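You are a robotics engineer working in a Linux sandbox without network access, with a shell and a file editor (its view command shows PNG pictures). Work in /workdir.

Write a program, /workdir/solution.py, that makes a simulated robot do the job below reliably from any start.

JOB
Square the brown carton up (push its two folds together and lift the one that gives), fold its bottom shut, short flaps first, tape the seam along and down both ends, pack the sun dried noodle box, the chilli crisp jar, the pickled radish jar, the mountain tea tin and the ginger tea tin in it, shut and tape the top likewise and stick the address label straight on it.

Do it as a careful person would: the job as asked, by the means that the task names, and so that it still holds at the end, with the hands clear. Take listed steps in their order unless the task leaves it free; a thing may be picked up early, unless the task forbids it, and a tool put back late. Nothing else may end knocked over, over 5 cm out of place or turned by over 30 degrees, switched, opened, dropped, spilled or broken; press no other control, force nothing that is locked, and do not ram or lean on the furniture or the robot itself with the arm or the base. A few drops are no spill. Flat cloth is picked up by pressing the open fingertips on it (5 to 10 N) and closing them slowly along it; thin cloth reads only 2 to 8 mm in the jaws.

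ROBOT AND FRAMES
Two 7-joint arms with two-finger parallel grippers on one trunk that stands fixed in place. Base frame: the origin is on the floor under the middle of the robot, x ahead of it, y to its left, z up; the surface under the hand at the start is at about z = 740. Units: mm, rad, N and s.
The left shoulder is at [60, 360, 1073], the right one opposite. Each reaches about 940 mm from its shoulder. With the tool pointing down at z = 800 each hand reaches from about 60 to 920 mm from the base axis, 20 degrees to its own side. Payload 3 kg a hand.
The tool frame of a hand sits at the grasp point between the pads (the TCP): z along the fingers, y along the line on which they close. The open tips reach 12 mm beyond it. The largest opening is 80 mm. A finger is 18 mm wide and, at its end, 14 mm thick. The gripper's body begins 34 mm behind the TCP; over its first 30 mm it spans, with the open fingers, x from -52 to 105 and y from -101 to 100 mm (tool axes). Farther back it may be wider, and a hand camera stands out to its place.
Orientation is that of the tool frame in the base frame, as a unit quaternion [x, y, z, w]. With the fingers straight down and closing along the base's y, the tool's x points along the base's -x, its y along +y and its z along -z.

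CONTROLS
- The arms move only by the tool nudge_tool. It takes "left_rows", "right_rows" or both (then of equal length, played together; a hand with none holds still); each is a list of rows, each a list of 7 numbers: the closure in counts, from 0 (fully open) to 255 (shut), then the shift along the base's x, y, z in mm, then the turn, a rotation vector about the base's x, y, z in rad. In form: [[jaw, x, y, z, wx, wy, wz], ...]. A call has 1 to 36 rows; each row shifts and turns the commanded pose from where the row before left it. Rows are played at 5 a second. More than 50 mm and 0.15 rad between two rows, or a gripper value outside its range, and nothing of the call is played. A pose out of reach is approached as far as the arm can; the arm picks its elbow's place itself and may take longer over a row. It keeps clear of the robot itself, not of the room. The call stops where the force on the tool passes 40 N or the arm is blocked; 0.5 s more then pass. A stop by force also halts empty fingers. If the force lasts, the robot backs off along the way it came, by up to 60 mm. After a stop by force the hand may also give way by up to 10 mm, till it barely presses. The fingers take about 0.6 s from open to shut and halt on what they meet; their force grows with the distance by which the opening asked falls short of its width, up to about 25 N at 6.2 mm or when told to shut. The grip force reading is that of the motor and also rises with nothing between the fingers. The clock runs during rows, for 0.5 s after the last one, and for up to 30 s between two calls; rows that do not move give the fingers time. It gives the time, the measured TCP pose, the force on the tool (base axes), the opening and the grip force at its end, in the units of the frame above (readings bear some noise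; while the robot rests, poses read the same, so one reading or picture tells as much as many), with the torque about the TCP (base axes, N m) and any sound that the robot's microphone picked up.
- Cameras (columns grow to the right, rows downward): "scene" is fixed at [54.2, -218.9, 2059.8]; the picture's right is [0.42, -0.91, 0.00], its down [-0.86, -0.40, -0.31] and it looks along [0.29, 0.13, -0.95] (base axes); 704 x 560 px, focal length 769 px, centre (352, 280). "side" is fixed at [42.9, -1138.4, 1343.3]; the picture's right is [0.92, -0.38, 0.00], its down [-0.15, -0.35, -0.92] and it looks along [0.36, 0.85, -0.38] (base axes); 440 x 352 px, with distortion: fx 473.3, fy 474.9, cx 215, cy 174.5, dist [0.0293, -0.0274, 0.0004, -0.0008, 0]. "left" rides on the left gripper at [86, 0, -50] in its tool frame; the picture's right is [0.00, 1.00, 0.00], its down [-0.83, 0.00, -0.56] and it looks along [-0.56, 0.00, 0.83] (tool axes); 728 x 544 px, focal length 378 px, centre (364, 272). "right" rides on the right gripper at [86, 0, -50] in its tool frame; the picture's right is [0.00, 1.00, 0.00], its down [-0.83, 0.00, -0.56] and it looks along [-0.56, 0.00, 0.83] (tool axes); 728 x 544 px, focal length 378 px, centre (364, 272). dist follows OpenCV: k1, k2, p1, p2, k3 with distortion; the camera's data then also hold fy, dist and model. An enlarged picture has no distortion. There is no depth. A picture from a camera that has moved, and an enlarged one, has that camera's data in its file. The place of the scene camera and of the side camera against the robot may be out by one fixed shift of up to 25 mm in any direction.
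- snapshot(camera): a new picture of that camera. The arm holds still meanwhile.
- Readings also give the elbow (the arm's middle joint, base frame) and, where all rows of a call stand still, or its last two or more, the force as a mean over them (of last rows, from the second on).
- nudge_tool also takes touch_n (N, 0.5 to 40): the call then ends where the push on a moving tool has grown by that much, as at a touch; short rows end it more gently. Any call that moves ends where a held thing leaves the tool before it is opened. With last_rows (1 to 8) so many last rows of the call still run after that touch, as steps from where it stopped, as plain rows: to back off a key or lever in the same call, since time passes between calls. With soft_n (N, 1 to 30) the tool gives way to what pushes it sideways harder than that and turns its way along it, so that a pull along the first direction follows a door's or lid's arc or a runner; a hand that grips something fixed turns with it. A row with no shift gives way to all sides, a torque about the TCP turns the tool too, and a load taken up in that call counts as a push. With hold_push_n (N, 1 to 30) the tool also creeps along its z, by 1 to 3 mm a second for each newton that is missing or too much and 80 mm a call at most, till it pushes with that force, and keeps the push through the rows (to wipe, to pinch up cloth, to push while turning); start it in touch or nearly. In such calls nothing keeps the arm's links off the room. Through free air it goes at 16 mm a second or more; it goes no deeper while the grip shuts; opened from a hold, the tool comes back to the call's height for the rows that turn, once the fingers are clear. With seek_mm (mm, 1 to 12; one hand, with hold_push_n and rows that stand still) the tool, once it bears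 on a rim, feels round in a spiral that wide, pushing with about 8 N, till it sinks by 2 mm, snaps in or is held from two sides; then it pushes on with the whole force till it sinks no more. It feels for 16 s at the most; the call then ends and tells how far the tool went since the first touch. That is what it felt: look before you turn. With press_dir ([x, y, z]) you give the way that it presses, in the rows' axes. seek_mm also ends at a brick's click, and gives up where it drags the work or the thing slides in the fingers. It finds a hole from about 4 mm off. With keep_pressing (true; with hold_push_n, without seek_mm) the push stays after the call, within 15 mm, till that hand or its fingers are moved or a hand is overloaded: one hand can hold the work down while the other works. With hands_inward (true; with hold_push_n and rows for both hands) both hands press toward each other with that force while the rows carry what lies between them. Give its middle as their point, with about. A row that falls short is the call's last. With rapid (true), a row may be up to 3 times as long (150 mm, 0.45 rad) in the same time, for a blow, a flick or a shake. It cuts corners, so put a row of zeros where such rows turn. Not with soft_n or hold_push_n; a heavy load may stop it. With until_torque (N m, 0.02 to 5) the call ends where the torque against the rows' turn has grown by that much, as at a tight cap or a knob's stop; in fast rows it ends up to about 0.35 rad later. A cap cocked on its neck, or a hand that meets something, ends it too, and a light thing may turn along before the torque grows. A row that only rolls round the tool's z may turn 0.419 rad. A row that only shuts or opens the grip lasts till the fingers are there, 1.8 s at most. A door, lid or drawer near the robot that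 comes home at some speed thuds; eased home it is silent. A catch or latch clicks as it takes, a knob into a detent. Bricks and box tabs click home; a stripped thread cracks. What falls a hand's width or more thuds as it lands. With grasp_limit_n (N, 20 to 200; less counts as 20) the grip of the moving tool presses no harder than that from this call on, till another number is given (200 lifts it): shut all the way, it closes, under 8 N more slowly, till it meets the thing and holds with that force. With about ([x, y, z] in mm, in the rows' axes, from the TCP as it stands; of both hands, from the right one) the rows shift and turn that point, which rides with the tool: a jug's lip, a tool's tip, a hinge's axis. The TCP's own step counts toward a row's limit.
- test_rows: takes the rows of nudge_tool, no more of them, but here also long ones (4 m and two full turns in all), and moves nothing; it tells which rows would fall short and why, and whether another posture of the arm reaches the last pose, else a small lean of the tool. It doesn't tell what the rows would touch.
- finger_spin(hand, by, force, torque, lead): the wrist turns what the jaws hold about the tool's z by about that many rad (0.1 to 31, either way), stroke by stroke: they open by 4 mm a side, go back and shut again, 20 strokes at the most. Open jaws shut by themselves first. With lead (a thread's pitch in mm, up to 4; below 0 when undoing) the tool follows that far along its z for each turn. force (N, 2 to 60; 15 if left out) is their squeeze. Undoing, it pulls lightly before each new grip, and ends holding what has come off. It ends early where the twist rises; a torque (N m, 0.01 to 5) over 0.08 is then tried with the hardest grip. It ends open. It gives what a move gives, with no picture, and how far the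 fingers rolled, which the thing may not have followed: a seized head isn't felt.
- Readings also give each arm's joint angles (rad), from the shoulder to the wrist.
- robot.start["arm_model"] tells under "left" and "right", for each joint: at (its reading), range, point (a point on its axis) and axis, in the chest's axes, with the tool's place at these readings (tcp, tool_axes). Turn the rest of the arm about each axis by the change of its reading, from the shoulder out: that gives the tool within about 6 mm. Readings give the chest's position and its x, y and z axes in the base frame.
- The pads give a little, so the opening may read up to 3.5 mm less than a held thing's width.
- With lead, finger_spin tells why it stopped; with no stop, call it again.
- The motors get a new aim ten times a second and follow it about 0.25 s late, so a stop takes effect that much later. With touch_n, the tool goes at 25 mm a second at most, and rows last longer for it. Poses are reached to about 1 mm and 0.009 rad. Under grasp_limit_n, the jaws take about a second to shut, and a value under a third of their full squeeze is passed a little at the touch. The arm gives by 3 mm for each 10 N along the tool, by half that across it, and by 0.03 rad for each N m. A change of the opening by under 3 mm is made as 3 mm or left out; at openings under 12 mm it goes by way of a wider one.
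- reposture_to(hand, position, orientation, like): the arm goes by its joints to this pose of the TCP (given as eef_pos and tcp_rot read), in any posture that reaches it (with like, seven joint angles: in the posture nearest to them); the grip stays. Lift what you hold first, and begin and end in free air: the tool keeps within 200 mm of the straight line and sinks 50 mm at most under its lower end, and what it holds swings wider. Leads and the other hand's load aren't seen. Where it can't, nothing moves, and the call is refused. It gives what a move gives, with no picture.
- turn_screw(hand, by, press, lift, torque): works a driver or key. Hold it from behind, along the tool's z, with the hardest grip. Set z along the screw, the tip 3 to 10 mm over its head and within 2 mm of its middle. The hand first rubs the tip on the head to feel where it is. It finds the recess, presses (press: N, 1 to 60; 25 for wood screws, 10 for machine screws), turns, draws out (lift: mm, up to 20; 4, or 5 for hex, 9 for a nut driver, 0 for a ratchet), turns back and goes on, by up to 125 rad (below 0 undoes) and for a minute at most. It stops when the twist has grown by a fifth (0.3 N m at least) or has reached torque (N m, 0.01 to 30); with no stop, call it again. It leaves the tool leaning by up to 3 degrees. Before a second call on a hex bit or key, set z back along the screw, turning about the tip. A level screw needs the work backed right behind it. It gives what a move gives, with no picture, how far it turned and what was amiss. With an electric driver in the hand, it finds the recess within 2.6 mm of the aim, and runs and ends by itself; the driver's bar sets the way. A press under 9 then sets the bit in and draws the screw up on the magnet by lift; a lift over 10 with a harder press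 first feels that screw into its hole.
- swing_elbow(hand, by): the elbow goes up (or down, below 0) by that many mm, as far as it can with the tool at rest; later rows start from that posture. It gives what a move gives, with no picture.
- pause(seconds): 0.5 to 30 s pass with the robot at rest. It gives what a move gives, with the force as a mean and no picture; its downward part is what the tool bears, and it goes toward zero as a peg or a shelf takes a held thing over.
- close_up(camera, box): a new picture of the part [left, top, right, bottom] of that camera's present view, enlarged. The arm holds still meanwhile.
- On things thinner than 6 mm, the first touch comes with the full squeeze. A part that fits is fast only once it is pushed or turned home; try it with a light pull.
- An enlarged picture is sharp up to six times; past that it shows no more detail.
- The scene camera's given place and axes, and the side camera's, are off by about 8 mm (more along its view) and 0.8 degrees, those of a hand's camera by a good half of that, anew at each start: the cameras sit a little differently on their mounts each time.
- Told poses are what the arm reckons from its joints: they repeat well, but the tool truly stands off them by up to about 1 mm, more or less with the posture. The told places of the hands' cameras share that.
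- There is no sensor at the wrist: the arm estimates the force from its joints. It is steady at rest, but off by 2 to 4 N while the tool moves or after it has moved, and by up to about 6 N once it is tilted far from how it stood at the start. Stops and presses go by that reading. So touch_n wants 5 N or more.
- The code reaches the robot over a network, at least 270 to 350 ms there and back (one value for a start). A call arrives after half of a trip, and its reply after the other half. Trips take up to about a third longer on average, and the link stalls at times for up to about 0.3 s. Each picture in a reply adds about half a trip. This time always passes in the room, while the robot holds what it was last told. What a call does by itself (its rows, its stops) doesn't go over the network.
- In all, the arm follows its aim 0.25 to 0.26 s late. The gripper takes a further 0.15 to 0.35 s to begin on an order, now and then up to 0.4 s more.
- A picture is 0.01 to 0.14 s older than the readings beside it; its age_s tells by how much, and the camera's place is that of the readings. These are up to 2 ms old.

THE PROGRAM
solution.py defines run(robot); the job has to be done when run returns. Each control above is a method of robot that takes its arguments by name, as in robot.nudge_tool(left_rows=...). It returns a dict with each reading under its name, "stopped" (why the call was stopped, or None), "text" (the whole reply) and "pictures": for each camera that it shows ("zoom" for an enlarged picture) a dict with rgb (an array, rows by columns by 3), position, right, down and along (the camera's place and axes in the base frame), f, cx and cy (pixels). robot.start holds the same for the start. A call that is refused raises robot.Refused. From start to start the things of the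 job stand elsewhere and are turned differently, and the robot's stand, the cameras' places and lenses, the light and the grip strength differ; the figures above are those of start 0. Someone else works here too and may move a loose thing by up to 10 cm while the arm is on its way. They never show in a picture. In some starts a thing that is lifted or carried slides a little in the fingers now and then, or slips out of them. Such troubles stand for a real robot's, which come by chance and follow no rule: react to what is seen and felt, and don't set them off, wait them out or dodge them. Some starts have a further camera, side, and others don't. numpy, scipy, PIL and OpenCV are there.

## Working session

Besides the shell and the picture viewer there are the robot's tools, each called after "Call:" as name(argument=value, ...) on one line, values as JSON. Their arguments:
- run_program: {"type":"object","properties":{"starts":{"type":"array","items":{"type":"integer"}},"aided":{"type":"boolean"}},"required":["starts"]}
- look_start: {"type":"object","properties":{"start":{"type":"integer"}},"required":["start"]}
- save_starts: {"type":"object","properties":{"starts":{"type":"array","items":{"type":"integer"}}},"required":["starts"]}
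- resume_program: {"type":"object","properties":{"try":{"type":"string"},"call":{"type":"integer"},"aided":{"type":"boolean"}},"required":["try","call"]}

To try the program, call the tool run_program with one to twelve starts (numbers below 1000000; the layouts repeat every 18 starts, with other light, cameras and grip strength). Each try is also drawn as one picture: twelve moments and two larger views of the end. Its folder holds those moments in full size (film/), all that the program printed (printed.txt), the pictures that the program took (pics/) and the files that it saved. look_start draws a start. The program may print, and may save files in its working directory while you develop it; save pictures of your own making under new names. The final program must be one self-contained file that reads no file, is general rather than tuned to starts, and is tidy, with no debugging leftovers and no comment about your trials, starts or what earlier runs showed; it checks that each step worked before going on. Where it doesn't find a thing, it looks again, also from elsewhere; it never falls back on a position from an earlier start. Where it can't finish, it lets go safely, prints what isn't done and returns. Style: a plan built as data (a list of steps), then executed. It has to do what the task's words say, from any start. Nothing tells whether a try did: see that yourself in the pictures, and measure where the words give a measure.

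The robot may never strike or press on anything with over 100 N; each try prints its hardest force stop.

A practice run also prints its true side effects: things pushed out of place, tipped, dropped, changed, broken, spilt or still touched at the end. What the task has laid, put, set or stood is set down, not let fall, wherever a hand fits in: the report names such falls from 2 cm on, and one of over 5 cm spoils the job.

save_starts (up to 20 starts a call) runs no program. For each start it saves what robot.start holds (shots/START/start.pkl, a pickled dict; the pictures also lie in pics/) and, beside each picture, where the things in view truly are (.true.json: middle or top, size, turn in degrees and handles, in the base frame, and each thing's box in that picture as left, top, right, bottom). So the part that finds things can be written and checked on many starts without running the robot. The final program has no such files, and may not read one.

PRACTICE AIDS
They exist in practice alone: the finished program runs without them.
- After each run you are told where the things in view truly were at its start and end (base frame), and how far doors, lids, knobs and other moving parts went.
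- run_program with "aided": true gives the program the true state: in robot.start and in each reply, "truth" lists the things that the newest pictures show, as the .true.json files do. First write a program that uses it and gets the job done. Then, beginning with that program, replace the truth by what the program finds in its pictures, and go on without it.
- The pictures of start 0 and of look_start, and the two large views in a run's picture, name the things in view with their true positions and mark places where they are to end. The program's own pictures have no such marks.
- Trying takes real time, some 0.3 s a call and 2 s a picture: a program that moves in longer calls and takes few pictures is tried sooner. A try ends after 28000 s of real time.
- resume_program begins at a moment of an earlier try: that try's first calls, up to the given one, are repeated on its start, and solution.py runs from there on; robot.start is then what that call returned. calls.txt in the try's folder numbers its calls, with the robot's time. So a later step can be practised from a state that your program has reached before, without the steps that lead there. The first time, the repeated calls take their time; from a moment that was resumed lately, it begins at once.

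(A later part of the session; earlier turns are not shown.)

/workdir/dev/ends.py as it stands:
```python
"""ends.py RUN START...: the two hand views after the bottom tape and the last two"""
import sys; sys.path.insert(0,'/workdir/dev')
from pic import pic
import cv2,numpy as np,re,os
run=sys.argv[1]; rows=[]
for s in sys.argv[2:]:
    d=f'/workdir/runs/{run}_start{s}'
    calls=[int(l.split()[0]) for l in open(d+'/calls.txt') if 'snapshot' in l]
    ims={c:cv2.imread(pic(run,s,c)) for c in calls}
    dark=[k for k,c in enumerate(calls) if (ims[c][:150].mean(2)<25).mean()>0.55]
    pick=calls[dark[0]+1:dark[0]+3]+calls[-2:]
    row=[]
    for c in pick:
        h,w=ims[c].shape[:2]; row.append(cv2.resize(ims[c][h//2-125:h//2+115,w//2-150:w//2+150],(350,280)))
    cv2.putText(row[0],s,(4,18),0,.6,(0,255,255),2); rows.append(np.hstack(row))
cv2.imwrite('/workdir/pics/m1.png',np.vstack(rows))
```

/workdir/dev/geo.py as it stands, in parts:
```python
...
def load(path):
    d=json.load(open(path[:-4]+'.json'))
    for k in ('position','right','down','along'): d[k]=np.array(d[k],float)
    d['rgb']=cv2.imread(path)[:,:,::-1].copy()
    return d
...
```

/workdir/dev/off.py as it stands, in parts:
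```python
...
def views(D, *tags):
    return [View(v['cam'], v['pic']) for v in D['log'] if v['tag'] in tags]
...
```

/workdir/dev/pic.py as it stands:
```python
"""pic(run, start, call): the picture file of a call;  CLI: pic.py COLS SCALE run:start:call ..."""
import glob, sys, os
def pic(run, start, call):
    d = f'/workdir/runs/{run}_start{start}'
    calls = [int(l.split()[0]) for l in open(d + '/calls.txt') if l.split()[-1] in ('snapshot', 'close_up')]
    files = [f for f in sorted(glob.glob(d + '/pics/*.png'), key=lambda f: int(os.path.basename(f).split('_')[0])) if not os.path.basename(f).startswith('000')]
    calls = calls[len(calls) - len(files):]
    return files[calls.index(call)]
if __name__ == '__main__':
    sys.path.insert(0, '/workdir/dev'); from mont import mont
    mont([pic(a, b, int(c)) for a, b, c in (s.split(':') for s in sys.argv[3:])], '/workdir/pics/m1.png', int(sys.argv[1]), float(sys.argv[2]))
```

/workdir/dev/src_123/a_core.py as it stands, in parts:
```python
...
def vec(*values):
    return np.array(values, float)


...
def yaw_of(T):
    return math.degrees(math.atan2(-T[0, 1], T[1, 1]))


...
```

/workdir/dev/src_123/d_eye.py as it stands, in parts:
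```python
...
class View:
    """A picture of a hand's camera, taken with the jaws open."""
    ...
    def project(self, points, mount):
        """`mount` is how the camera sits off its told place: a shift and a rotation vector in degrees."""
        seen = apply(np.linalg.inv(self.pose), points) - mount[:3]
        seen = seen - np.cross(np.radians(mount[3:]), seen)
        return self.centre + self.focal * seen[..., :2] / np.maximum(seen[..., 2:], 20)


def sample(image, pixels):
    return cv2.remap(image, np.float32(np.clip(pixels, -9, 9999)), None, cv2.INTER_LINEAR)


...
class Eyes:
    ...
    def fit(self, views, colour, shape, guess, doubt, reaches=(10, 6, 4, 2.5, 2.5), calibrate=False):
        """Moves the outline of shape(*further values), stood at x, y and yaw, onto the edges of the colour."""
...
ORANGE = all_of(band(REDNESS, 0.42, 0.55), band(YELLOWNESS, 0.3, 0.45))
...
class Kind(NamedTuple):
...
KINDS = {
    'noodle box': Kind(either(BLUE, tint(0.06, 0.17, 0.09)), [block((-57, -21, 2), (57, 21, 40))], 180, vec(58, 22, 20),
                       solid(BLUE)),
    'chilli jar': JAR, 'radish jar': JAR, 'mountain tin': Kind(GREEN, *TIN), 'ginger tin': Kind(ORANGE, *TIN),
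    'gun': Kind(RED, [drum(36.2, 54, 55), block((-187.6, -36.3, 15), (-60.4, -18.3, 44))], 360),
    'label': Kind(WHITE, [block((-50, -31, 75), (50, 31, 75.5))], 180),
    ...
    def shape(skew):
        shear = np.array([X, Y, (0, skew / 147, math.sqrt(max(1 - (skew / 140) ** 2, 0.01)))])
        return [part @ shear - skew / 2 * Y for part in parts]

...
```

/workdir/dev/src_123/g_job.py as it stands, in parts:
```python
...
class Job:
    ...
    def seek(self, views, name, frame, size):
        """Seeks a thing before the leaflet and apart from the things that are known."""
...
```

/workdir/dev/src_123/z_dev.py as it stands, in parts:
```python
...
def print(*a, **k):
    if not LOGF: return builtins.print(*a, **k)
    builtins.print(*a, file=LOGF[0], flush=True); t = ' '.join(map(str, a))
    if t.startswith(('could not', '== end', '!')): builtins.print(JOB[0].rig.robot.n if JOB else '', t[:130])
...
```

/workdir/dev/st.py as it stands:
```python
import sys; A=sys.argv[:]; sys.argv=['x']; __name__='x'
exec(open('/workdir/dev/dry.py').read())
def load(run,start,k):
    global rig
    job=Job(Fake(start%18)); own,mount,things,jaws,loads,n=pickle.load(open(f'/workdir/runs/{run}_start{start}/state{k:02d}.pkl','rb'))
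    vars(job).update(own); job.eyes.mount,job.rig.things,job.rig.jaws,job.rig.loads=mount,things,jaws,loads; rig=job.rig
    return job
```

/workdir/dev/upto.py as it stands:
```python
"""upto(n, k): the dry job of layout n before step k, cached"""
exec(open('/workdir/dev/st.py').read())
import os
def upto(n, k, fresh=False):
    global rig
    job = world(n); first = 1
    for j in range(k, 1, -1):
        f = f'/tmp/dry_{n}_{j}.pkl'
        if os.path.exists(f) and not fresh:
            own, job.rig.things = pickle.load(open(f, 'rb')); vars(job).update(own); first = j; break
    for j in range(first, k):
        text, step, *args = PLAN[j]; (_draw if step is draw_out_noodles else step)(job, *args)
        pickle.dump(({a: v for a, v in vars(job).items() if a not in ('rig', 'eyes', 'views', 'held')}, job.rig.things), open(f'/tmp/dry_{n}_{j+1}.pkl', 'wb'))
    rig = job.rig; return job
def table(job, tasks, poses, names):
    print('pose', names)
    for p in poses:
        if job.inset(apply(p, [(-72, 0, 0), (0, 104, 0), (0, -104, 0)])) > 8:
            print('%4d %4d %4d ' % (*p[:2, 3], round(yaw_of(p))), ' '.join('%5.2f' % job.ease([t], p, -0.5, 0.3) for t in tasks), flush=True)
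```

Call:
run_program(starts=[162,163,165,166,167,169,171,175])

```text
start 162: the program ran to its end; ended at 2225 s after 937 calls; force stops 0; side effects: none; picture: runs/124_start162/film.png
truly, at the start (base frame, mm): brown carton middle [390.0, -99.0, 742.0], turned -92.0 degrees; sun dried noodle box middle [630.0, -60.0, 760.0], turned -90.0 degrees; brown carton inside top [348.0, -98.0, 813.0], turned -92.0 degrees; chilli crisp jar middle [352.0, 164.0, 772.0], turned -162.0 degrees; pickled radish jar middle [342.0, 55.0, 772.0], turned -111.0 degrees; mountain tea tin middle [447.0, 148.0, 774.0], turned 173.0 degrees; ginger tea tin middle [443.0, 70.0, 774.0], turned 177.0 degrees; address label middle [592.0, 90.0, 815.0], turned -78.0 degrees; brown carton back top flap middle [469.0, -242.0, 751.0], turned to 0.0 degrees (shut 90.0, open 0.0); carton leaflet middle [769.0, -215.0, 873.0], turned -91.0 degrees; brown carton right top flap middle [465.0, -272.0, 744.0], turned to -0.0 degrees (shut 90.0, open 0.0); label feeder middle [625.0, 96.0, 777.0], turned -78.0 degrees; brown carton back wall middle [386.0, -239.0, 751.0], turned to 178.0 degrees (shut 90.0, open 0.0); red tape gun middle [435.0, -412.0, 769.0], turned -3.0 degrees; brown carton front top flap middle [474.0, -102.0, 742.0], turned to 0.0 degrees (shut 90.0, open 0.0); brown carton right wall middle [385.0, -269.0, 744.0], turned to 2.0 degrees (shut 90.0, open 0.0)
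truly, at the end (base frame, mm): brown carton middle [469.0, -204.0, 790.0], turned -105.0 degrees; sun dried noodle box middle [398.0, -183.0, 763.0], turned -15.0 degrees; brown carton inside top [399.0, -186.0, 748.0], turned -105.0 degrees; chilli crisp jar middle [419.0, -239.0, 779.0], turned -178.0 degrees; pickled radish jar middle [352.0, -223.0, 779.0], turned -36.0 degrees; mountain tea tin middle [441.0, -147.0, 781.0], turned 165.0 degrees; ginger tea tin middle [382.0, -130.0, 781.0], turned -14.0 degrees; address label middle [433.0, -192.0, 840.0], turned -14.0 degrees
truly, parts that move: brown carton back top flap turns from 90 (shut) to 0 (open) degrees: 0 at the start, -131 to 90.4 on the way, 90.2 at the end; brown carton right top flap turns from 90 (shut) to 0 (open) degrees: -0 at the start, -140.5 to 103.7 on the way, 89.9 at the end; brown carton back wall turns from 90 (shut) to 0 (open) degrees: 178 at the start, 45 to 178 on the way, 89.3 at the end; brown carton front top flap turns from 90 (shut) to 0 (open) degrees: 0 at the start, -128.1 to 90.4 on the way, 90.2 at the end; brown carton right wall turns from 90 (shut) to 0 (open) degrees: 2 at the start, 2 to 135 on the way, 90.7 at the end; brown carton left top flap turns from 90 (shut) to 0 (open) degrees: 0 at the start, -140 to 102.9 on the way, 89.9 at the end; brown carton left wall turns from 90 (shut) to 0 (open) degrees: 2 at the start, 2 to 135 on the way, 90.7 at the end; brown carton back bottom flap turns from 90 (shut) to 0 (open) degrees: 0 at the start, -2 to 90.4 on the way, 90 at the end
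937 == end (call 937)

start 163: the program ran to its end; ended at 2333 s after 1026 calls; force stops 0; side effects: none; picture: runs/124_start163/film.png
truly, at the start (base frame, mm): brown carton middle [565.0, -150.0, 742.0], turned -90.0 degrees; sun dried noodle box middle [730.0, -110.0, 760.0], turned -90.0 degrees; brown carton inside top [523.0, -150.0, 813.0], turned -90.0 degrees; chilli crisp jar middle [495.0, 115.0, 772.0], turned -81.0 degrees; pickled radish jar middle [449.0, 25.0, 772.0], turned 164.0 degrees; mountain tea tin middle [408.0, 99.0, 774.0], turned 171.0 degrees; ginger tea tin middle [581.0, 39.0, 774.0], turned 17.0 degrees; address label middle [673.0, 48.0, 815.0], turned -90.0 degrees; brown carton back bottom flap middle [481.0, -290.0, 751.0], turned to 0.0 degrees (shut 90.0, open 0.0); brown carton back wall middle [565.0, -290.0, 751.0], turned to 178.0 degrees (shut 90.0, open 0.0); brown carton right bottom flap middle [485.0, -320.0, 744.0], turned to -0.0 degrees (shut 90.0, open 0.0); label feeder middle [706.0, 48.0, 777.0], turned -90.0 degrees; brown carton right wall middle [565.0, -320.0, 744.0], turned to 2.0 degrees (shut 90.0, open 0.0); brown carton front bottom flap middle [481.0, -150.0, 742.0], turned to 0.0 degrees (shut 90.0, open 0.0); brown carton left bottom flap middle [485.0, -120.0, 748.0], turned to 0.0 degrees (shut 90.0, open 0.0); brown carton left wall middle [565.0, -120.0, 748.0], turned to 2.0 degrees (shut 90.0, open 0.0)
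truly, at the end (base frame, mm): brown carton middle [500.0, -270.0, 790.0], turned -126.0 degrees; sun dried noodle box middle [441.0, -225.0, 763.0], turned -37.0 degrees; brown carton inside top [442.0, -227.0, 748.0], turned -126.0 degrees; chilli crisp jar middle [441.0, -285.0, 779.0], turned -149.0 degrees; pickled radish jar middle [386.0, -246.0, 779.0], turned 154.0 degrees; mountain tea tin middle [495.0, -208.0, 781.0], turned 144.0 degrees; ginger tea tin middle [443.0, -167.0, 781.0], turned -38.0 degrees; address label middle [473.0, -249.0, 840.0], turned 143.0 degrees; brown carton right top flap middle [404.0, -280.0, 834.0], turned to 89.9 degrees (shut 90.0, open 0.0)
truly, parts that move: brown carton back bottom flap turns from 90 (shut) to 0 (open) degrees: 0 at the start, -1.8 to 90.3 on the way, 90 at the end; brown carton back wall turns from 90 (shut) to 0 (open) degrees: 178 at the start, 45 to 178 on the way, 89.3 at the end; brown carton right bottom flap turns from 90 (shut) to 0 (open) degrees: -0 at the start, -0 to 111.5 on the way, 89.7 at the end; brown carton right wall turns from 90 (shut) to 0 (open) degrees: 2 at the start, 2 to 135 on the way, 90.7 at the end; brown carton front bottom flap turns from 90 (shut) to 0 (open) degrees: 0 at the start, 0 to 90.4 on the way, 90 at the end; brown carton left bottom flap turns from 90 (shut) to 0 (open) degrees: 0 at the start, 0 to 111.8 on the way, 89.7 at the end; brown carton left wall turns from 90 (shut) to 0 (open) degrees: 2 at the start, 2 to 135 on the way, 90.7 at the end; brown carton back top flap turns from 90 (shut) to 0 (open) degrees: 0 at the start, -129.1 to 90.4 on the way, 90.2 at the end
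586 could not pack the chilli jar: stopped in row 4 (right hand): the held thing left the tool; the commanded pose is now the measured
865 could not tape the top: stopped in row 5 (right hand): the held thing left the tool; the commanded pose is now the measured one
940 could not tape the top: stopped in row 7 (right hand): the held thing left the tool; the commanded pose is now the measured one
1026 == end (call 1026)

start 165: the program ran to its end; ended at 2274 s after 978 calls; force stops 0; side effects: none; picture: runs/124_start165/film.png
truly, at the start (base frame, mm): sun dried noodle box middle [680.0, -68.0, 760.0], turned -90.0 degrees; brown carton inside top [457.0, -114.0, 813.0], turned -66.0 degrees; chilli crisp jar middle [430.0, 178.0, 772.0], turned 123.0 degrees; pickled radish jar middle [360.0, -23.0, 772.0], turned -60.0 degrees; mountain tea tin middle [528.0, 86.0, 774.0], turned -168.0 degrees; ginger tea tin middle [404.0, 58.0, 774.0], turned 87.0 degrees; address label middle [638.0, 90.0, 815.0], turned -87.0 degrees; brown carton back top flap middle [629.0, -190.0, 751.0], turned to 0.0 degrees (shut 90.0, open 0.0); brown carton back wall middle [552.0, -224.0, 751.0], turned to 178.0 degrees (shut 90.0, open 0.0); carton leaflet middle [824.0, -200.0, 873.0], turned -90.0 degrees; brown carton back bottom flap middle [476.0, -259.0, 751.0], turned to 0.0 degrees (shut 90.0, open 0.0); brown carton right bottom flap middle [492.0, -284.0, 744.0], turned to -0.0 degrees (shut 90.0, open 0.0); red tape gun middle [527.0, -414.0, 769.0], turned -2.0 degrees; label feeder middle [671.0, 92.0, 777.0], turned -87.0 degrees; brown carton front top flap middle [572.0, -62.0, 742.0], turned to 0.0 degrees (shut 90.0, open 0.0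); brown carton left top flap middle [556.0, -37.0, 748.0], turned to 0.0 degrees (shut 90.0, open 0.0)
truly, at the end (base frame, mm): brown carton middle [490.0, -201.0, 790.0], turned -92.0 degrees; sun dried noodle box middle [415.0, -196.0, 763.0], turned 177.0 degrees; brown carton inside top [418.0, -199.0, 748.0], turned -92.0 degrees; chilli crisp jar middle [444.0, -247.0, 779.0], turned -61.0 degrees; pickled radish jar middle [384.0, -243.0, 779.0], turned -93.0 degrees; mountain tea tin middle [453.0, -151.0, 781.0], turned -93.0 degrees; ginger tea tin middle [388.0, -146.0, 781.0], turned 88.0 degrees; address label middle [451.0, -198.0, 840.0], turned 179.0 degrees
truly, parts that move: brown carton back top flap turns from 90 (shut) to 0 (open) degrees: 0 at the start, -129.9 to 90.3 on the way, 90.2 at the end; brown carton back wall turns from 90 (shut) to 0 (open) degrees: 178 at the start, 45 to 178 on the way, 88 at the end; brown carton back bottom flap turns from 90 (shut) to 0 (open) degrees: 0 at the start, -1.7 to 90.3 on the way, 90 at the end; brown carton right bottom flap turns from 90 (shut) to 0 (open) degrees: -0 at the start, -0 to 112.9 on the way, 89.7 at the end; brown carton front top flap turns from 90 (shut) to 0 (open) degrees: 0 at the start, -129.4 to 90.2 on the way, 90.2 at the end; brown carton left top flap turns from 90 (shut) to 0 (open) degrees: 0 at the start, -142.2 to 103.9 on the way, 89.8 at the end; brown carton left wall turns from 90 (shut) to 0 (open) degrees: 2 at the start, 2 to 135 on the way, 92 at the end; brown carton left bottom flap turns from 90 (shut) to 0 (open) degrees: 0 at the start, 0 to 111.2 on the way, 89.7 at the end
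978 == end (call 978)

start 166: the program ran to its end; ended at 2246 s after 942 calls; force stops 0; side effects: none; picture: runs/124_start166/film.png
truly, at the start (base frame, mm): sun dried noodle box middle [628.0, -54.0, 760.0], turned -91.0 degrees; brown carton inside top [369.0, -118.0, 813.0], turned -100.0 degrees; chilli crisp jar middle [488.0, 75.0, 772.0], turned 105.0 degrees; pickled radish jar middle [291.0, 139.0, 772.0], turned -105.0 degrees; mountain tea tin middle [332.0, 52.0, 774.0], turned 162.0 degrees; ginger tea tin middle [406.0, 42.0, 774.0], turned 166.0 degrees; address label middle [636.0, 85.0, 815.0], turned -90.0 degrees; carton leaflet middle [774.0, -200.0, 873.0], turned -90.0 degrees; red tape gun middle [448.0, -443.0, 769.0], turned -3.0 degrees; brown carton back top flap middle [469.0, -278.0, 751.0], turned to 0.0 degrees (shut 90.0, open 0.0); label feeder middle [669.0, 86.0, 777.0], turned -90.0 degrees; brown carton right top flap middle [460.0, -307.0, 744.0], turned to -0.0 degrees (shut 90.0, open 0.0); brown carton front top flap middle [493.0, -140.0, 742.0], turned to 0.0 degrees (shut 90.0, open 0.0); brown carton back wall middle [387.0, -264.0, 751.0], turned to 178.0 degrees (shut 90.0, open 0.0); brown carton right wall middle [381.0, -293.0, 744.0], turned to 2.0 degrees (shut 90.0, open 0.0); brown carton left top flap middle [495.0, -110.0, 748.0], turned to 0.0 degrees (shut 90.0, open 0.0)
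truly, at the end (base frame, mm): brown carton middle [488.0, -205.0, 790.0], turned -91.0 degrees; sun dried noodle box middle [416.0, -201.0, 763.0], turned 178.0 degrees; brown carton inside top [416.0, -203.0, 748.0], turned -91.0 degrees; chilli crisp jar middle [447.0, -251.0, 779.0], turned 103.0 degrees; pickled radish jar middle [383.0, -249.0, 779.0], turned -77.0 degrees; mountain tea tin middle [450.0, -154.0, 781.0], turned -180.0 degrees; ginger tea tin middle [386.0, -151.0, 781.0], turned 88.0 degrees; address label middle [449.0, -203.0, 840.0], turned 179.0 degrees; red tape gun middle [451.0, -444.0, 769.0], turned -2.0 degrees
truly, parts that move: brown carton back top flap turns from 90 (shut) to 0 (open) degrees: 0 at the start, -130.2 to 90.4 on the way, 90.2 at the end; brown carton right top flap turns from 90 (shut) to 0 (open) degrees: -0 at the start, -140.1 to 103.5 on the way, 89.9 at the end; brown carton front top flap turns from 90 (shut) to 0 (open) degrees: 0 at the start, -130.1 to 90.3 on the way, 90.2 at the end; brown carton back wall turns from 90 (shut) to 0 (open) degrees: 178 at the start, 45 to 178 on the way, 89 at the end; brown carton right wall turns from 90 (shut) to 0 (open) degrees: 2 at the start, 2 to 135 on the way, 91 at the end; brown carton left top flap turns from 90 (shut) to 0 (open) degrees: 0 at the start, -141.2 to 104.3 on the way, 89.9 at the end; brown carton back bottom flap turns from 90 (shut) to 0 (open) degrees: 0 at the start, -2 to 90.2 on the way, 90 at the end; brown carton right bottom flap turns from 90 (shut) to 0 (open) degrees: -0 at the start, -0 to 113.8 on the way, 89.7 at the end
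942 == end (call 942)

start 167: the program ran to its end; ended at 1715 s after 782 calls; force stops 0; side effects: none; picture: runs/124_start167/film.png
truly, at the start (base frame, mm): sun dried noodle box middle [575.0, -41.0, 760.0], turned -90.0 degrees; brown carton inside top [331.0, -48.0, 813.0], turned -95.0 degrees; chilli crisp jar middle [266.0, 170.0, 772.0], turned -97.0 degrees; pickled radish jar middle [388.0, 135.0, 772.0], turned 89.0 degrees; mountain tea tin middle [471.0, 216.0, 774.0], turned -105.0 degrees; ginger tea tin middle [470.0, 92.0, 774.0], turned -84.0 degrees; address label middle [541.0, 139.0, 815.0], turned -90.0 degrees; carton leaflet middle [717.0, -167.0, 873.0], turned -91.0 degrees; label feeder middle [574.0, 139.0, 777.0], turned -90.0 degrees; brown carton back top flap middle [445.0, -198.0, 751.0], turned to 0.0 degrees (shut 90.0, open 0.0); red tape gun middle [404.0, -365.0, 769.0], turned 4.0 degrees; brown carton front top flap middle [457.0, -59.0, 742.0], turned to 0.0 degrees (shut 90.0, open 0.0); noodle machine leaflet middle [931.0, -60.0, 873.0], turned 90.0 degrees; brown carton left top flap middle [455.0, -29.0, 748.0], turned to 0.0 degrees (shut 90.0, open 0.0); brown carton back wall middle [361.0, -191.0, 751.0], turned to 178.0 degrees (shut 90.0, open 0.0); brown carton right wall middle [359.0, -222.0, 744.0], turned to 2.0 degrees (shut 90.0, open 0.0)
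truly, at the end (base frame, mm): brown carton middle [450.0, -120.0, 790.0], turned -97.0 degrees; sun dried noodle box middle [380.0, -110.0, 764.0], turned -8.0 degrees; brown carton inside top [379.0, -111.0, 748.0], turned -97.0 degrees; chilli crisp jar middle [402.0, -163.0, 779.0], turned -75.0 degrees; pickled radish jar middle [339.0, -154.0, 779.0], turned 52.0 degrees; mountain tea tin middle [417.0, -66.0, 781.0], turned -100.0 degrees; ginger tea tin middle [761.0, 158.0, 774.0], turned -179.0 degrees; address label middle [541.0, 139.0, 815.0], turned -90.0 degrees; label feeder middle [574.0, 139.0, 777.0], turned -90.0 degrees; carton leaflet middle [708.0, -170.0, 873.0], turned -89.0 degrees; noodle machine leaflet middle [931.0, -60.0, 873.0], turned 90.0 degrees; brown carton front top flap middle [483.0, -124.0, 852.0], turned to -66.7 degrees (shut 90.0, open 0.0); brown carton left top flap middle [396.0, 25.0, 845.0], turned to -72.5 degrees (shut 90.0, open 0.0); brown carton left wall middle [391.0, -9.0, 790.0], turned to 91.0 degrees (shut 90.0, open 0.0)
truly, parts that move: brown carton back top flap turns from 90 (shut) to 0 (open) degrees: 0 at the start, -130.5 to 1.4 on the way, -67.9 at the end; brown carton front top flap turns from 90 (shut) to 0 (open) degrees: 0 at the start, -129.2 to 1.4 on the way, -66.7 at the end; brown carton left top flap turns from 90 (shut) to 0 (open) degrees: 0 at the start, -139.4 to 0 on the way, -72.5 at the end; brown carton back wall turns from 90 (shut) to 0 (open) degrees: 178 at the start, 45.1 to 178 on the way, 89 at the end; brown carton right wall turns from 90 (shut) to 0 (open) degrees: 2 at the start, 2 to 134.9 on the way, 91 at the end; brown carton back bottom flap turns from 90 (shut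) to 0 (open) degrees: 0 at the start, -1.7 to 90.3 on the way, 90.1 at the end; brown carton right bottom flap turns from 90 (shut) to 0 (open) degrees: -0 at the start, -0 to 112.5 on the way, 89.8 at the end; brown carton front bottom flap turns from 90 (shut) to 0 (open) degrees: 0 at the start, -0.6 to 90.4 on the way, 90.1 at the end
198 could not square the carton up: the jaws do not hold what they should
735 could not pack the ginger tin: out of reach
739 could not pack the ginger tin: out of reach
775 could not pack the ginger tin: out of reach
779 could not pack the ginger tin: out of reach

start 169: the program ran to its end; ended at 2192 s after 931 calls; force stops 0; side effects: none; picture: runs/124_start169/film.png
truly, at the start (base frame, mm): brown carton middle [445.0, -65.0, 742.0], turned -99.0 degrees; sun dried noodle box middle [677.0, -15.0, 760.0], turned -88.0 degrees; brown carton inside top [404.0, -59.0, 813.0], turned -99.0 degrees; chilli crisp jar middle [351.0, 136.0, 772.0], turned -46.0 degrees; pickled radish jar middle [465.0, 120.0, 772.0], turned 9.0 degrees; mountain tea tin middle [454.0, 197.0, 774.0], turned -118.0 degrees; ginger tea tin middle [541.0, 117.0, 774.0], turned -58.0 degrees; address label middle [612.0, 131.0, 815.0], turned -92.0 degrees; label feeder middle [645.0, 130.0, 777.0], turned -92.0 degrees; carton leaflet middle [815.0, -158.0, 873.0], turned -90.0 degrees; brown carton back top flap middle [506.0, -217.0, 751.0], turned to 0.0 degrees (shut 90.0, open 0.0); brown carton front top flap middle [528.0, -78.0, 742.0], turned to 0.0 degrees (shut 90.0, open 0.0); brown carton left top flap middle [529.0, -48.0, 748.0], turned to 0.0 degrees (shut 90.0, open 0.0); brown carton right top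 flap middle [497.0, -246.0, 744.0], turned to -0.0 degrees (shut 90.0, open 0.0); brown carton back wall middle [423.0, -203.0, 751.0], turned to 178.0 degrees (shut 90.0, open 0.0); brown carton left wall middle [450.0, -35.0, 748.0], turned to 2.0 degrees (shut 90.0, open 0.0)
truly, at the end (base frame, mm): brown carton middle [468.0, -178.0, 790.0], turned -110.0 degrees; sun dried noodle box middle [399.0, -151.0, 763.0], turned -20.0 degrees; brown carton inside top [400.0, -153.0, 748.0], turned -110.0 degrees; chilli crisp jar middle [415.0, -209.0, 779.0], turned -97.0 degrees; pickled radish jar middle [353.0, -186.0, 779.0], turned -41.0 degrees; mountain tea tin middle [448.0, -119.0, 781.0], turned -110.0 degrees; ginger tea tin middle [386.0, -96.0, 781.0], turned -19.0 degrees; address label middle [433.0, -162.0, 840.0], turned 160.0 degrees
truly, parts that move: brown carton back top flap turns from 90 (shut) to 0 (open) degrees: 0 at the start, -129.7 to 90.4 on the way, 90.2 at the end; brown carton front top flap turns from 90 (shut) to 0 (open) degrees: 0 at the start, -130.4 to 90.4 on the way, 90.2 at the end; brown carton left top flap turns from 90 (shut) to 0 (open) degrees: 0 at the start, -140.2 to 103.3 on the way, 89.9 at the end; brown carton right top flap turns from 90 (shut) to 0 (open) degrees: -0 at the start, -138.6 to 103.5 on the way, 89.9 at the end; brown carton back wall turns from 90 (shut) to 0 (open) degrees: 178 at the start, 45 to 178 on the way, 88.9 at the end; brown carton left wall turns from 90 (shut) to 0 (open) degrees: 2 at the start, 2 to 135 on the way, 91.1 at the end; brown carton back bottom flap turns from 90 (shut) to 0 (open) degrees: 0 at the start, -1.6 to 90.4 on the way, 90 at the end; brown carton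 right bottom flap turns from 90 (shut) to 0 (open) degrees: -0 at the start, -0 to 112.7 on the way, 89.7 at the end
931 == end (call 931)

start 171: the program ran to its end; ended at 2088 s after 902 calls; force stops 0; side effects: none; picture: runs/124_start171/film.png
truly, at the start (base frame, mm): brown carton middle [490.0, -132.0, 742.0], turned -86.0 degrees; sun dried noodle box middle [683.0, -73.0, 760.0], turned -94.0 degrees; brown carton inside top [448.0, -135.0, 813.0], turned -86.0 degrees; chilli crisp jar middle [424.0, 101.0, 772.0], turned 54.0 degrees; pickled radish jar middle [342.0, 143.0, 772.0], turned -86.0 degrees; mountain tea tin middle [522.0, 133.0, 774.0], turned 115.0 degrees; ginger tea tin middle [531.0, 22.0, 774.0], turned -75.0 degrees; address label middle [625.0, 107.0, 815.0], turned -87.0 degrees; label feeder middle [658.0, 109.0, 777.0], turned -87.0 degrees; brown carton back top flap middle [582.0, -266.0, 751.0], turned to 0.0 degrees (shut 90.0, open 0.0); red tape gun middle [549.0, -430.0, 769.0], turned -8.0 degrees; brown carton back wall middle [499.0, -272.0, 751.0], turned to 178.0 degrees (shut 90.0, open 0.0); carton leaflet middle [824.0, -200.0, 873.0], turned -90.0 degrees; brown carton right wall middle [501.0, -302.0, 744.0], turned to 2.0 degrees (shut 90.0, open 0.0); brown carton back bottom flap middle [415.0, -277.0, 751.0], turned to 0.0 degrees (shut 90.0, open 0.0); brown carton right bottom flap middle [421.0, -307.0, 744.0], turned to -0.0 degrees (shut 90.0, open 0.0)
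truly, at the end (base frame, mm): brown carton middle [493.0, -203.0, 790.0], turned -92.0 degrees; sun dried noodle box middle [418.0, -199.0, 763.0], turned -2.0 degrees; brown carton inside top [421.0, -201.0, 748.0], turned -92.0 degrees; chilli crisp jar middle [453.0, -248.0, 779.0], turned 54.0 degrees; pickled radish jar middle [388.0, -249.0, 779.0], turned -58.0 degrees; mountain tea tin middle [453.0, -153.0, 781.0], turned 89.0 degrees; ginger tea tin middle [390.0, -151.0, 781.0], turned -2.0 degrees; address label middle [456.0, -206.0, 840.0], turned 178.0 degrees
truly, parts that move: brown carton back top flap turns from 90 (shut) to 0 (open) degrees: 0 at the start, -128.5 to 90.3 on the way, 90.1 at the end; brown carton back wall turns from 90 (shut) to 0 (open) degrees: 178 at the start, 45.2 to 178 on the way, 89.7 at the end; brown carton right wall turns from 90 (shut) to 0 (open) degrees: 2 at the start, 2 to 134.8 on the way, 90.3 at the end; brown carton back bottom flap turns from 90 (shut) to 0 (open) degrees: 0 at the start, -1.7 to 90.4 on the way, 90 at the end; brown carton right bottom flap turns from 90 (shut) to 0 (open) degrees: -0 at the start, -0 to 112.6 on the way, 89.7 at the end; brown carton left bottom flap turns from 90 (shut) to 0 (open) degrees: 0 at the start, 0 to 110.7 on the way, 89.7 at the end; brown carton front bottom flap turns from 90 (shut) to 0 (open) degrees: 0 at the start, -0.2 to 90.3 on the way, 90 at the end; brown carton left wall turns from 90 (shut) to 0 (open) degrees: 2 at the start, 2 to 134.8 on the way, 90.3 at the end
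902 == end (call 902)

start 175: the program ran to its end; ended at 2222 s after 929 calls; force stops 0; side effects: none; picture: runs/124_start175/film.png
truly, at the start (base frame, mm): sun dried noodle box middle [630.0, -60.0, 760.0], turned -90.0 degrees; brown carton inside top [361.0, -142.0, 813.0], turned -76.0 degrees; chilli crisp jar middle [332.0, 138.0, 772.0], turned -99.0 degrees; pickled radish jar middle [329.0, 39.0, 772.0], turned 91.0 degrees; mountain tea tin middle [403.0, 63.0, 774.0], turned 83.0 degrees; ginger tea tin middle [481.0, 43.0, 774.0], turned -121.0 degrees; address label middle [608.0, 106.0, 815.0], turned -87.0 degrees; red tape gun middle [492.0, -420.0, 769.0], turned 13.0 degrees; brown carton back top flap middle [518.0, -246.0, 751.0], turned to 0.0 degrees (shut 90.0, open 0.0); brown carton back wall middle [437.0, -267.0, 751.0], turned to 178.0 degrees (shut 90.0, open 0.0); brown carton right bottom flap middle [367.0, -316.0, 744.0], turned to -0.0 degrees (shut 90.0, open 0.0); brown carton back bottom flap middle [356.0, -288.0, 751.0], turned to 0.0 degrees (shut 90.0, open 0.0); label feeder middle [641.0, 107.0, 777.0], turned -87.0 degrees; carton leaflet middle [774.0, -200.0, 873.0], turned -90.0 degrees; brown carton front top flap middle [483.0, -110.0, 742.0], turned to 0.0 degrees (shut 90.0, open 0.0); brown carton left top flap middle [472.0, -82.0, 748.0], turned to 0.0 degrees (shut 90.0, open 0.0)
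truly, at the end (base frame, mm): brown carton middle [492.0, -195.0, 790.0], turned -93.0 degrees; sun dried noodle box middle [425.0, -187.0, 763.0], turned -5.0 degrees; brown carton inside top [420.0, -191.0, 748.0], turned -93.0 degrees; chilli crisp jar middle [452.0, -239.0, 779.0], turned 48.0 degrees; pickled radish jar middle [387.0, -235.0, 779.0], turned 57.0 degrees; mountain tea tin middle [457.0, -143.0, 781.0], turned 86.0 degrees; ginger tea tin middle [393.0, -138.0, 781.0], turned -95.0 degrees; address label middle [457.0, -192.0, 840.0], turned 177.0 degrees
truly, parts that move: brown carton back top flap turns from 90 (shut) to 0 (open) degrees: 0 at the start, -129.1 to 90.3 on the way, 90.2 at the end; brown carton back wall turns from 90 (shut) to 0 (open) degrees: 178 at the start, 45.1 to 178 on the way, 88.7 at the end; brown carton right bottom flap turns from 90 (shut) to 0 (open) degrees: -0 at the start, -0.1 to 112 on the way, 89.7 at the end; brown carton back bottom flap turns from 90 (shut) to 0 (open) degrees: 0 at the start, -2 to 90.3 on the way, 90 at the end; brown carton front top flap turns from 90 (shut) to 0 (open) degrees: 0 at the start, -129.9 to 90.3 on the way, 90.2 at the end; brown carton left top flap turns from 90 (shut) to 0 (open) degrees: 0 at the start, -148.1 to 103.5 on the way, 89.9 at the end; brown carton left bottom flap turns from 90 (shut) to 0 (open) degrees: 0 at the start, 0 to 112.7 on the way, 89.7 at the end; brown carton front bottom flap turns from 90 (shut) to 0 (open) degrees: 0 at the start, 0 to 90.4 on the way, 90 at the end
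929 == end (call 929)
```

```bash
cd /workdir; pkill -f "seq 200"; sed -n '36,49p' /tmp/mon.txt; python3 dev/ends.py 124 162 163 165 166 169 171 175; python3 - <<'E'
import cv2,numpy as np,glob
m=cv2.imread('/workdir/pics/m1.png'); ims=[]
for s in (162,163,165,166,169,171,175):
    z=sorted(glob.glob(f'/workdir/runs/124_start{s}/pics/*zoom.png'),key=lambda f:int(f.split('/')[-1].split('_')[0]))
    im=cv2.imread(z[-1]); h,w=im.shape[:2]; ims.append(cv2.resize(im[h//5:h*4//5,w//4:w*3//4],(300,280)))
m=np.hstack([m,np.vstack(ims)]); cv2.imwrite('/workdir/pics/m1.png',cv2.resize(m,None,fx=.7,fy=.7,interpolation=cv2.INTER_AREA))
E
awk '/== 18/,0' runs/124_start167/log.txt | cut -c1-230 | head -24; grep -n "^== [0-7] \|track\|score" runs/124_start167/log.txt | head -40
```

```text
06:59:36
Mem:            3984        1179        2697          13         339        2805
0.54 1.57 1.83 1/160 7447
  RSS     TIME %CPU COMMAND
07:04:36
Mem:            3984        1153        2747          13         316        2831
1.61 1.30 1.61 3/161 7458
  RSS     TIME %CPU COMMAND
== 18 pack the ginger tin (call 714)
715 r [ 250 -231 1204] F[ 1  0 -1] w80 [ 0.4 -1.2 -0.2  2.7  0.4  1.6 -0.8]
716 r [ 310 -550 1170] F[2 3 0] w80 [-0.2 -0.8 -0.4  2.5 -0.3  1.5 -0.4]
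717 l [ 600  409 1205] F[-2  0  3] w80 [-0.1 -0.   0.2  1.8 -0.4  1.5 -0.9]
718 l [ 769  166 1090] F[ 0 -2  1] w80 [-0.2  0.8  0.8  1.1 -0.5  1.5 -1.4]
719 l [ 768  166 1091] F[-1 -2 -1] w80
720 l [768 166 909] F[-2 -1  2] w80
721 track: ginger tin unseen
722 l [ 768  166 1090] F[-1  0  0] w80
723 l [705 242 964] F[-2  0  2] w80 [ 0.1  0.4  0.1  1.8 -0.   0.9 -0.7]
724 l [706 241 963] F[-1 -1  2] w80
726 l [ 705  242 1090] F[-2  0  0] w80
727 l [ 416  527 1199] F[-2 -2  0] w80 [-0.1 -0.6 -0.2  2.3 -0.2  1.4 -0.4]
728 l [ 310  550 1169] F[-2 -2  0] w80 [-0.2 -0.9 -0.4  2.5 -0.3  1.5 -0.4]
729 r [ 453 -555 1504] F[ 2  2 -1] w80 [-0.2 -0.5 -0.2  1.6 -0.1  1.4 -0.4]
730 r [ 483 -439 1771] F[ 1  0 -1] w80 [-0.1 -0.1 -0.   0.8 -0.   1.2 -0.4]
731 r [ 804 -142 1309] F[0 0 1] w80 [ 0.3  0.6  0.   0.7 -0.   1.3 -0.5]
732 r [728  77 970] F[ 3 -1 12] w80 [ 0.6  1.1  0.1  0.7 -0.1  1.4 -0.5]
733 r [728  78 970] F[-1  0 20] w80
734 track: ginger tin unseen
734 track: ginger tin unseen
735 r [725  76 989] F[0 2 0] w80 right hand out of reach, approached as far as the arm can: row 1 (row 1: the arm is stretched; short by 11.0 mm and 0.0 rad)
could not pack the ginger tin: out of reach
   at {'l': ([310.0, 550.0, 1170.0], 79.9), 'r': ([725.0, 76.0, 989.0], 79.9)}
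1:== 0 look over the table (call 0)
48:== 1 choose a place for squaring up (call 56)
49:== 2 put the goods aside (call 56)
89:== 3 make way for the noodle box (call 97)
90:== 4 draw the noodle box away from the leaflet (call 97)
107:== 5 put the noodle box aside (call 116)
127:== 6 square the carton up (call 136)
155:168 track: flat moved 18
196:212 track: chilli jar moved 109
201:217 track: radish jar unseen
212:229 track: chilli jar moved 109
213:229 track: radish jar moved 58
248:    score 0.05 #0
289:== 7 stand it bottom up (call 308)
446:479 track: ginger tin moved 45
471:504 track: ginger tin moved 44
473:    score 0.12 #1
520:    score 0.05 #0
619:656 track: ginger tin moved 40
684:721 track: ginger tin unseen
696:734 track: ginger tin unseen
697:734 track: ginger tin unseen
727:761 track: ginger tin unseen
739:774 track: ginger tin unseen
740:774 track: ginger tin unseen
```

View /workdir/pics/m1.png

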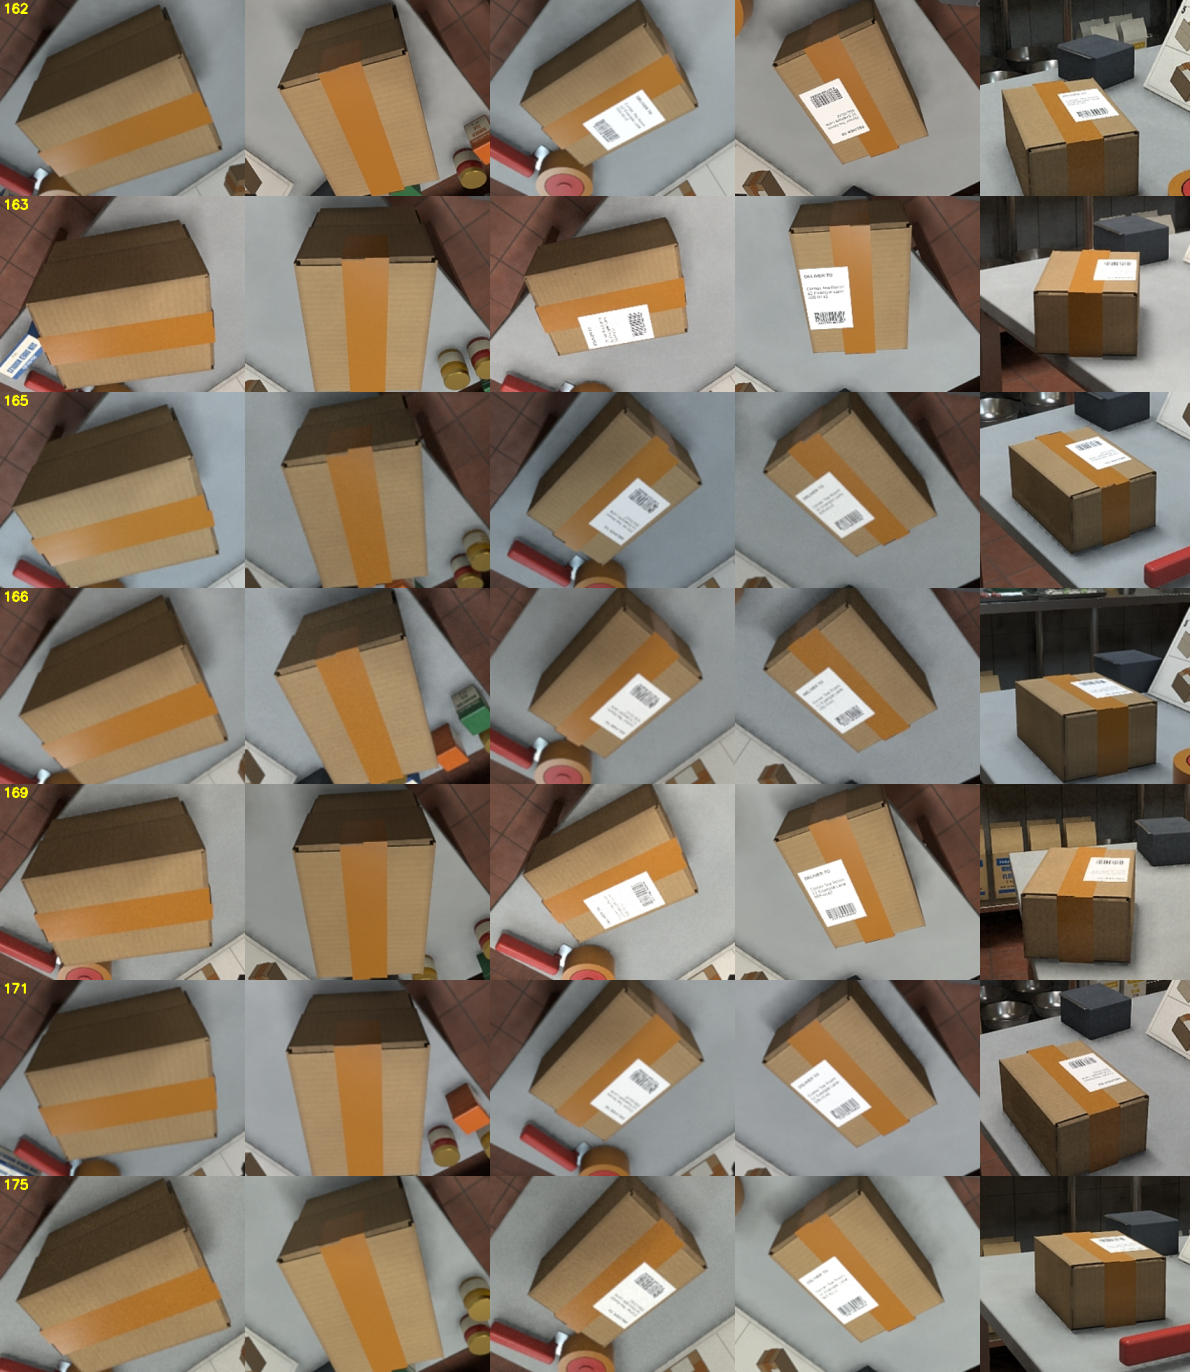

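```bash
cd /workdir; python3 dev/pic.py 3 0.7 124:167:721 124:167:725 124:167:734 124:167:736 124:167:212 124:167:229; sed -n '170,216p' runs/124_start167/log.txt | cut -c1-80 | grep -v "\] w[0-9]* \["; grep -B4 -A3 "^could not tape" runs/124_start163/log.txt | cut -c1-120; grep -h "track:" runs/124*/log.txt runs/12[123]*/log.txt | grep -v flat | cut -d: -f2 | sort | uniq -c | sort -rn | head -30
```

```text
189 r [ 309 -147 1072] F[3 1 1] w80
193 r [ 404  176 1090] F[ 0 -2  2] w80
194 r [404 175 907] F[1 1 1] w80
196 r [403 175 854] F[1 0 1] w63
197 r [403 175 798] F[2 0 1] w63
198 r [404 175 798] F[2 0 1] w0
could not square the carton up: the jaws do not hold what they should
   at {'l': ([310.0, 550.0, 1170.0], 79.9), 'r': ([404.0, 175.0, 798.0], 0.0)}
199 SNAP 
200 r [ 403  175 1090] F[1 0 0] w0
205 l [ 266   38 1046] F[-1 -1  0] w80
211 r [ 309 -149 1072] F[2 1 0] w80
212 track: chilli jar moved 109
215 r [ 403  176 1090] F[ 0 -1  1] w80
216 r [404 176 908] F[-1  0  1] w80
217 track: radish jar unseen
218 r [ 404  177 1090] F[2 0 1] w80
222 l [372 214 980] F[-1 -1 -1] w80
224 l [ 372  214 1090] F[-2 -2 -2] w80
228 r [341 100 964] F[-1  1  1] w80
229 track: chilli jar moved 109
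229 track: radish jar moved 58
230 r [ 341  100 1090] F[0 1 1] w80
232 r [ 368  130 1090] F[2 0 2] w80
861 r [ 558 -505  768] F[0 1 0] w50
862 r [ 558 -505  768] F[ 0  1 -1] w22
863 r [ 557 -506  867] F[ 0  0 -6] w22
865 r [ 558 -506 1089] F[-1  1 -1] w16 heard: thud stopped in row 5 (right hand): the held thing left the tool; the comm
could not tape the top: stopped in row 5 (right hand): the held thing left the tool; the commanded pose is now the measu
   at {'l': ([310.0, 550.0, 1170.0], 79.9), 'r': ([558.0, -506.0, 1089.0], 15.9)}
866 SNAP 
867 r [ 558 -505 1089] F[0 1 0] w0
--
936 r [ 558 -505 1091] F[-1  0 -6] w22 [ 0.6 -0.2 -0.9  2.1 -0.1  1.1 -0.2]
938 r [ 558 -504 1090] F[-1  0 -5] w22
939 r [ 558 -505  878] F[-2  1 -6] w22
940 r [ 558 -504  848] F[0 1 0] w0 stopped in row 7 (right hand): the held thing left the tool; the commanded pose is no
could not tape the top: stopped in row 7 (right hand): the held thing left the tool; the commanded pose is now the measu
   at {'l': ([310.0, 550.0, 1170.0], 50.0), 'r': ([558.0, -504.0, 848.0], 0.0)}
941 SNAP 
942 r [ 558 -504  848] F[ 0 -1  0] w0
     10  ginger tin unseen
      2  gun moved 17
      2  ginger tin moved 40
      2  chilli jar moved 109
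      1  radish jar unseen
      1  radish jar moved 58
      1  noodle box moved 9
      1  noodle box moved 384
      1  noodle box moved 32
      1  noodle box moved 106
      1  mountain tin moved 62
      1  gun moved 84
      1  gun moved 73
      1  gun moved 164
      1  gun moved 111
      1  ginger tin moved 8
      1  ginger tin moved 76
      1  ginger tin moved 45
      1  ginger tin moved 44
      1  ginger tin moved 18
      1  chilli jar moved 12
```

View /workdir/pics/m1.png

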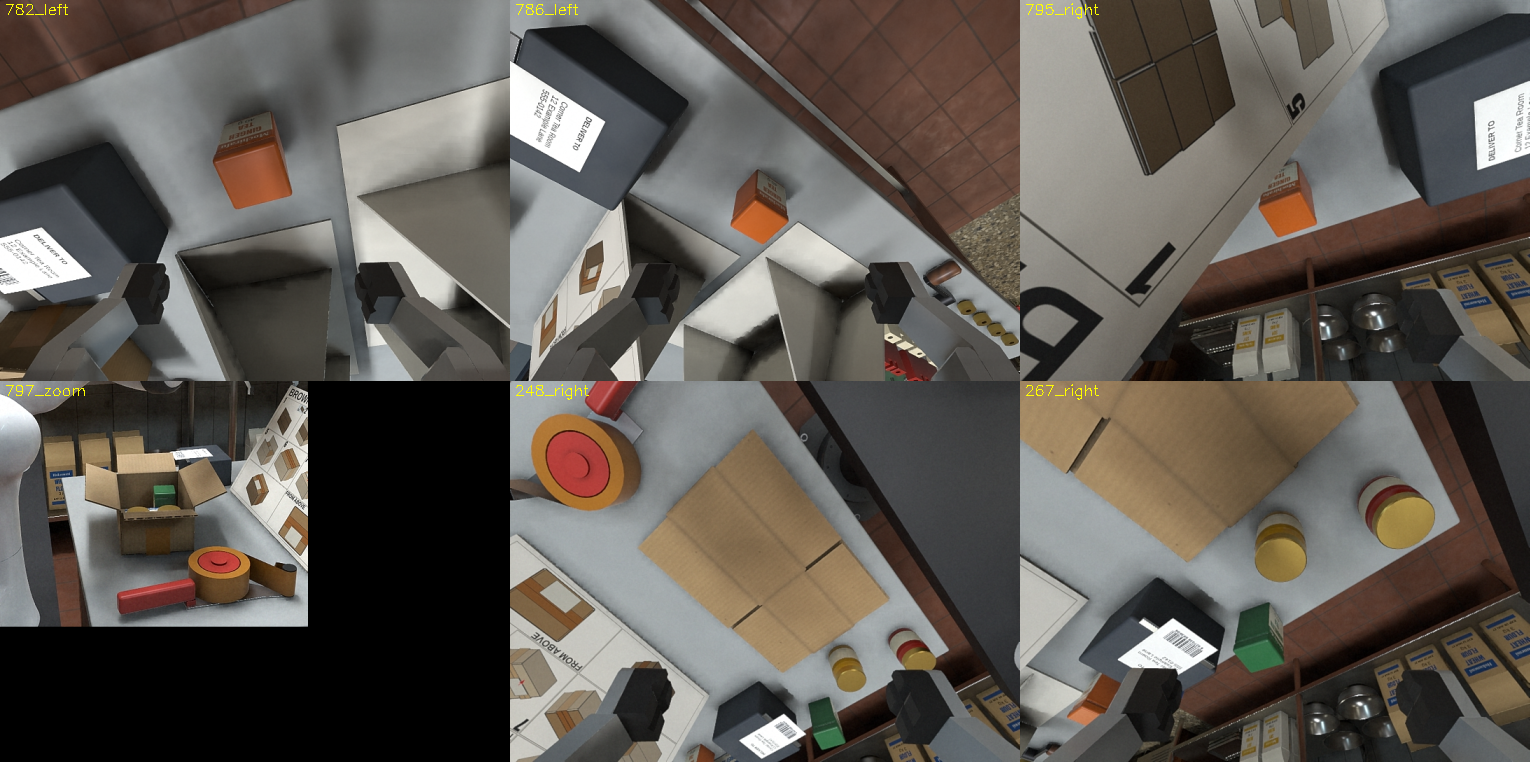

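```bash
cd /workdir; cat dev/pic.py; cat > dev/views.py <<'E'
exec(open('/workdir/dev/upto.py').read())
import json
def viewf(f):
    p=json.load(open(f[:-3]+'json')); p['rgb']=cv2.imread(f)[...,::-1].copy(); return View('left' if 'left' in f else 'right',p)
def P(p): return '%.0f %.0f %.0f'%(*p[:2,3],yaw_of(p))
E
cat > /tmp/e8.py <<'E'
exec(open('/workdir/dev/views.py').read())
d='/workdir/runs/124_start167/pics/'
for k in (2,3,10,14,18): print(k,{n:P(p) for n,p in load('124',167,k).at.items() if n in('leaflet','ginger tin')})
job=load('124',167,18); name='ginger tin'
for f in ('782_left','786_left','795_right'):
    v=viewf(d+f+'.png'); s=job.seek([v],name,job.at[name],[168,168])
    px=v.project(np.array([[[761,158,808.]]]),job.eyes.mount[v.hand])
    print(f,s,sample(v.tone,px), job.eyes.fit([v],ORANGE,lambda:KINDS[name].parts,vec(761,158,0),(20,20,10)))
E
OMP_NUM_THREADS=1 python3 /tmp/e8.py
```

```text
"""pic(run, start, call): the picture file of a call;  CLI: pic.py COLS SCALE run:start:call ..."""
import glob, sys, os
def pic(run, start, call):
    d = f'/workdir/runs/{run}_start{start}'
    calls = [int(l.split()[0]) for l in open(d + '/calls.txt') if l.split()[-1] in ('snapshot', 'close_up')]
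    files = [f for f in sorted(glob.glob(d + '/pics/*.png'), key=lambda f: int(os.path.basename(f).split('_')[0])) if not os.path.basename(f).startswith('000')]
    calls = calls[len(calls) - len(files):]
    return files[calls.index(call)]
if __name__ == '__main__':
    sys.path.insert(0, '/workdir/dev'); from mont import mont
    mont([pic(a, b, int(c)) for a, b, c in (s.split(':') for s in sys.argv[3:])], '/workdir/pics/m1.png', int(sys.argv[1]), float(sys.argv[2]))
2 {'leaflet': '620 -167 -0', 'ginger tin': '471 92 6'}
3 {'leaflet': '620 -167 -0', 'ginger tin': '761 156 -90'}
10 {'leaflet': '620 -167 -0', 'ginger tin': '761 156 -90'}
14 {'leaflet': '620 -167 -0', 'ginger tin': '765 158 -88'}
18 {'leaflet': '620 -167 -0', 'ginger tin': '768 166 -106'}
782_left Sight(values=array([760.9, 157.2, -89.3]), support=np.float64(0.504950495049505)) [[[ 0.6  0.4 -0.3]]] Sight(values=array([760.9, 157.2,   0.9]), support=np.float64(0.49504950495049505))
786_left Sight(values=array([761.4, 157.7, -89.1]), support=np.float64(0.44594594594594594)) [[[ 0.7  0.8 -0.3]]] Sight(values=array([761.4, 157.8,   0.9]), support=np.float64(0.44594594594594594))
795_right Sight(values=array([761. , 156.2, -89.8]), support=np.float64(0.41333333333333333)) [[[ 0.7  0.8 -0.4]]] Sight(values=array([761. , 156.2,   0.1]), support=np.float64(0.41333333333333333))
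```

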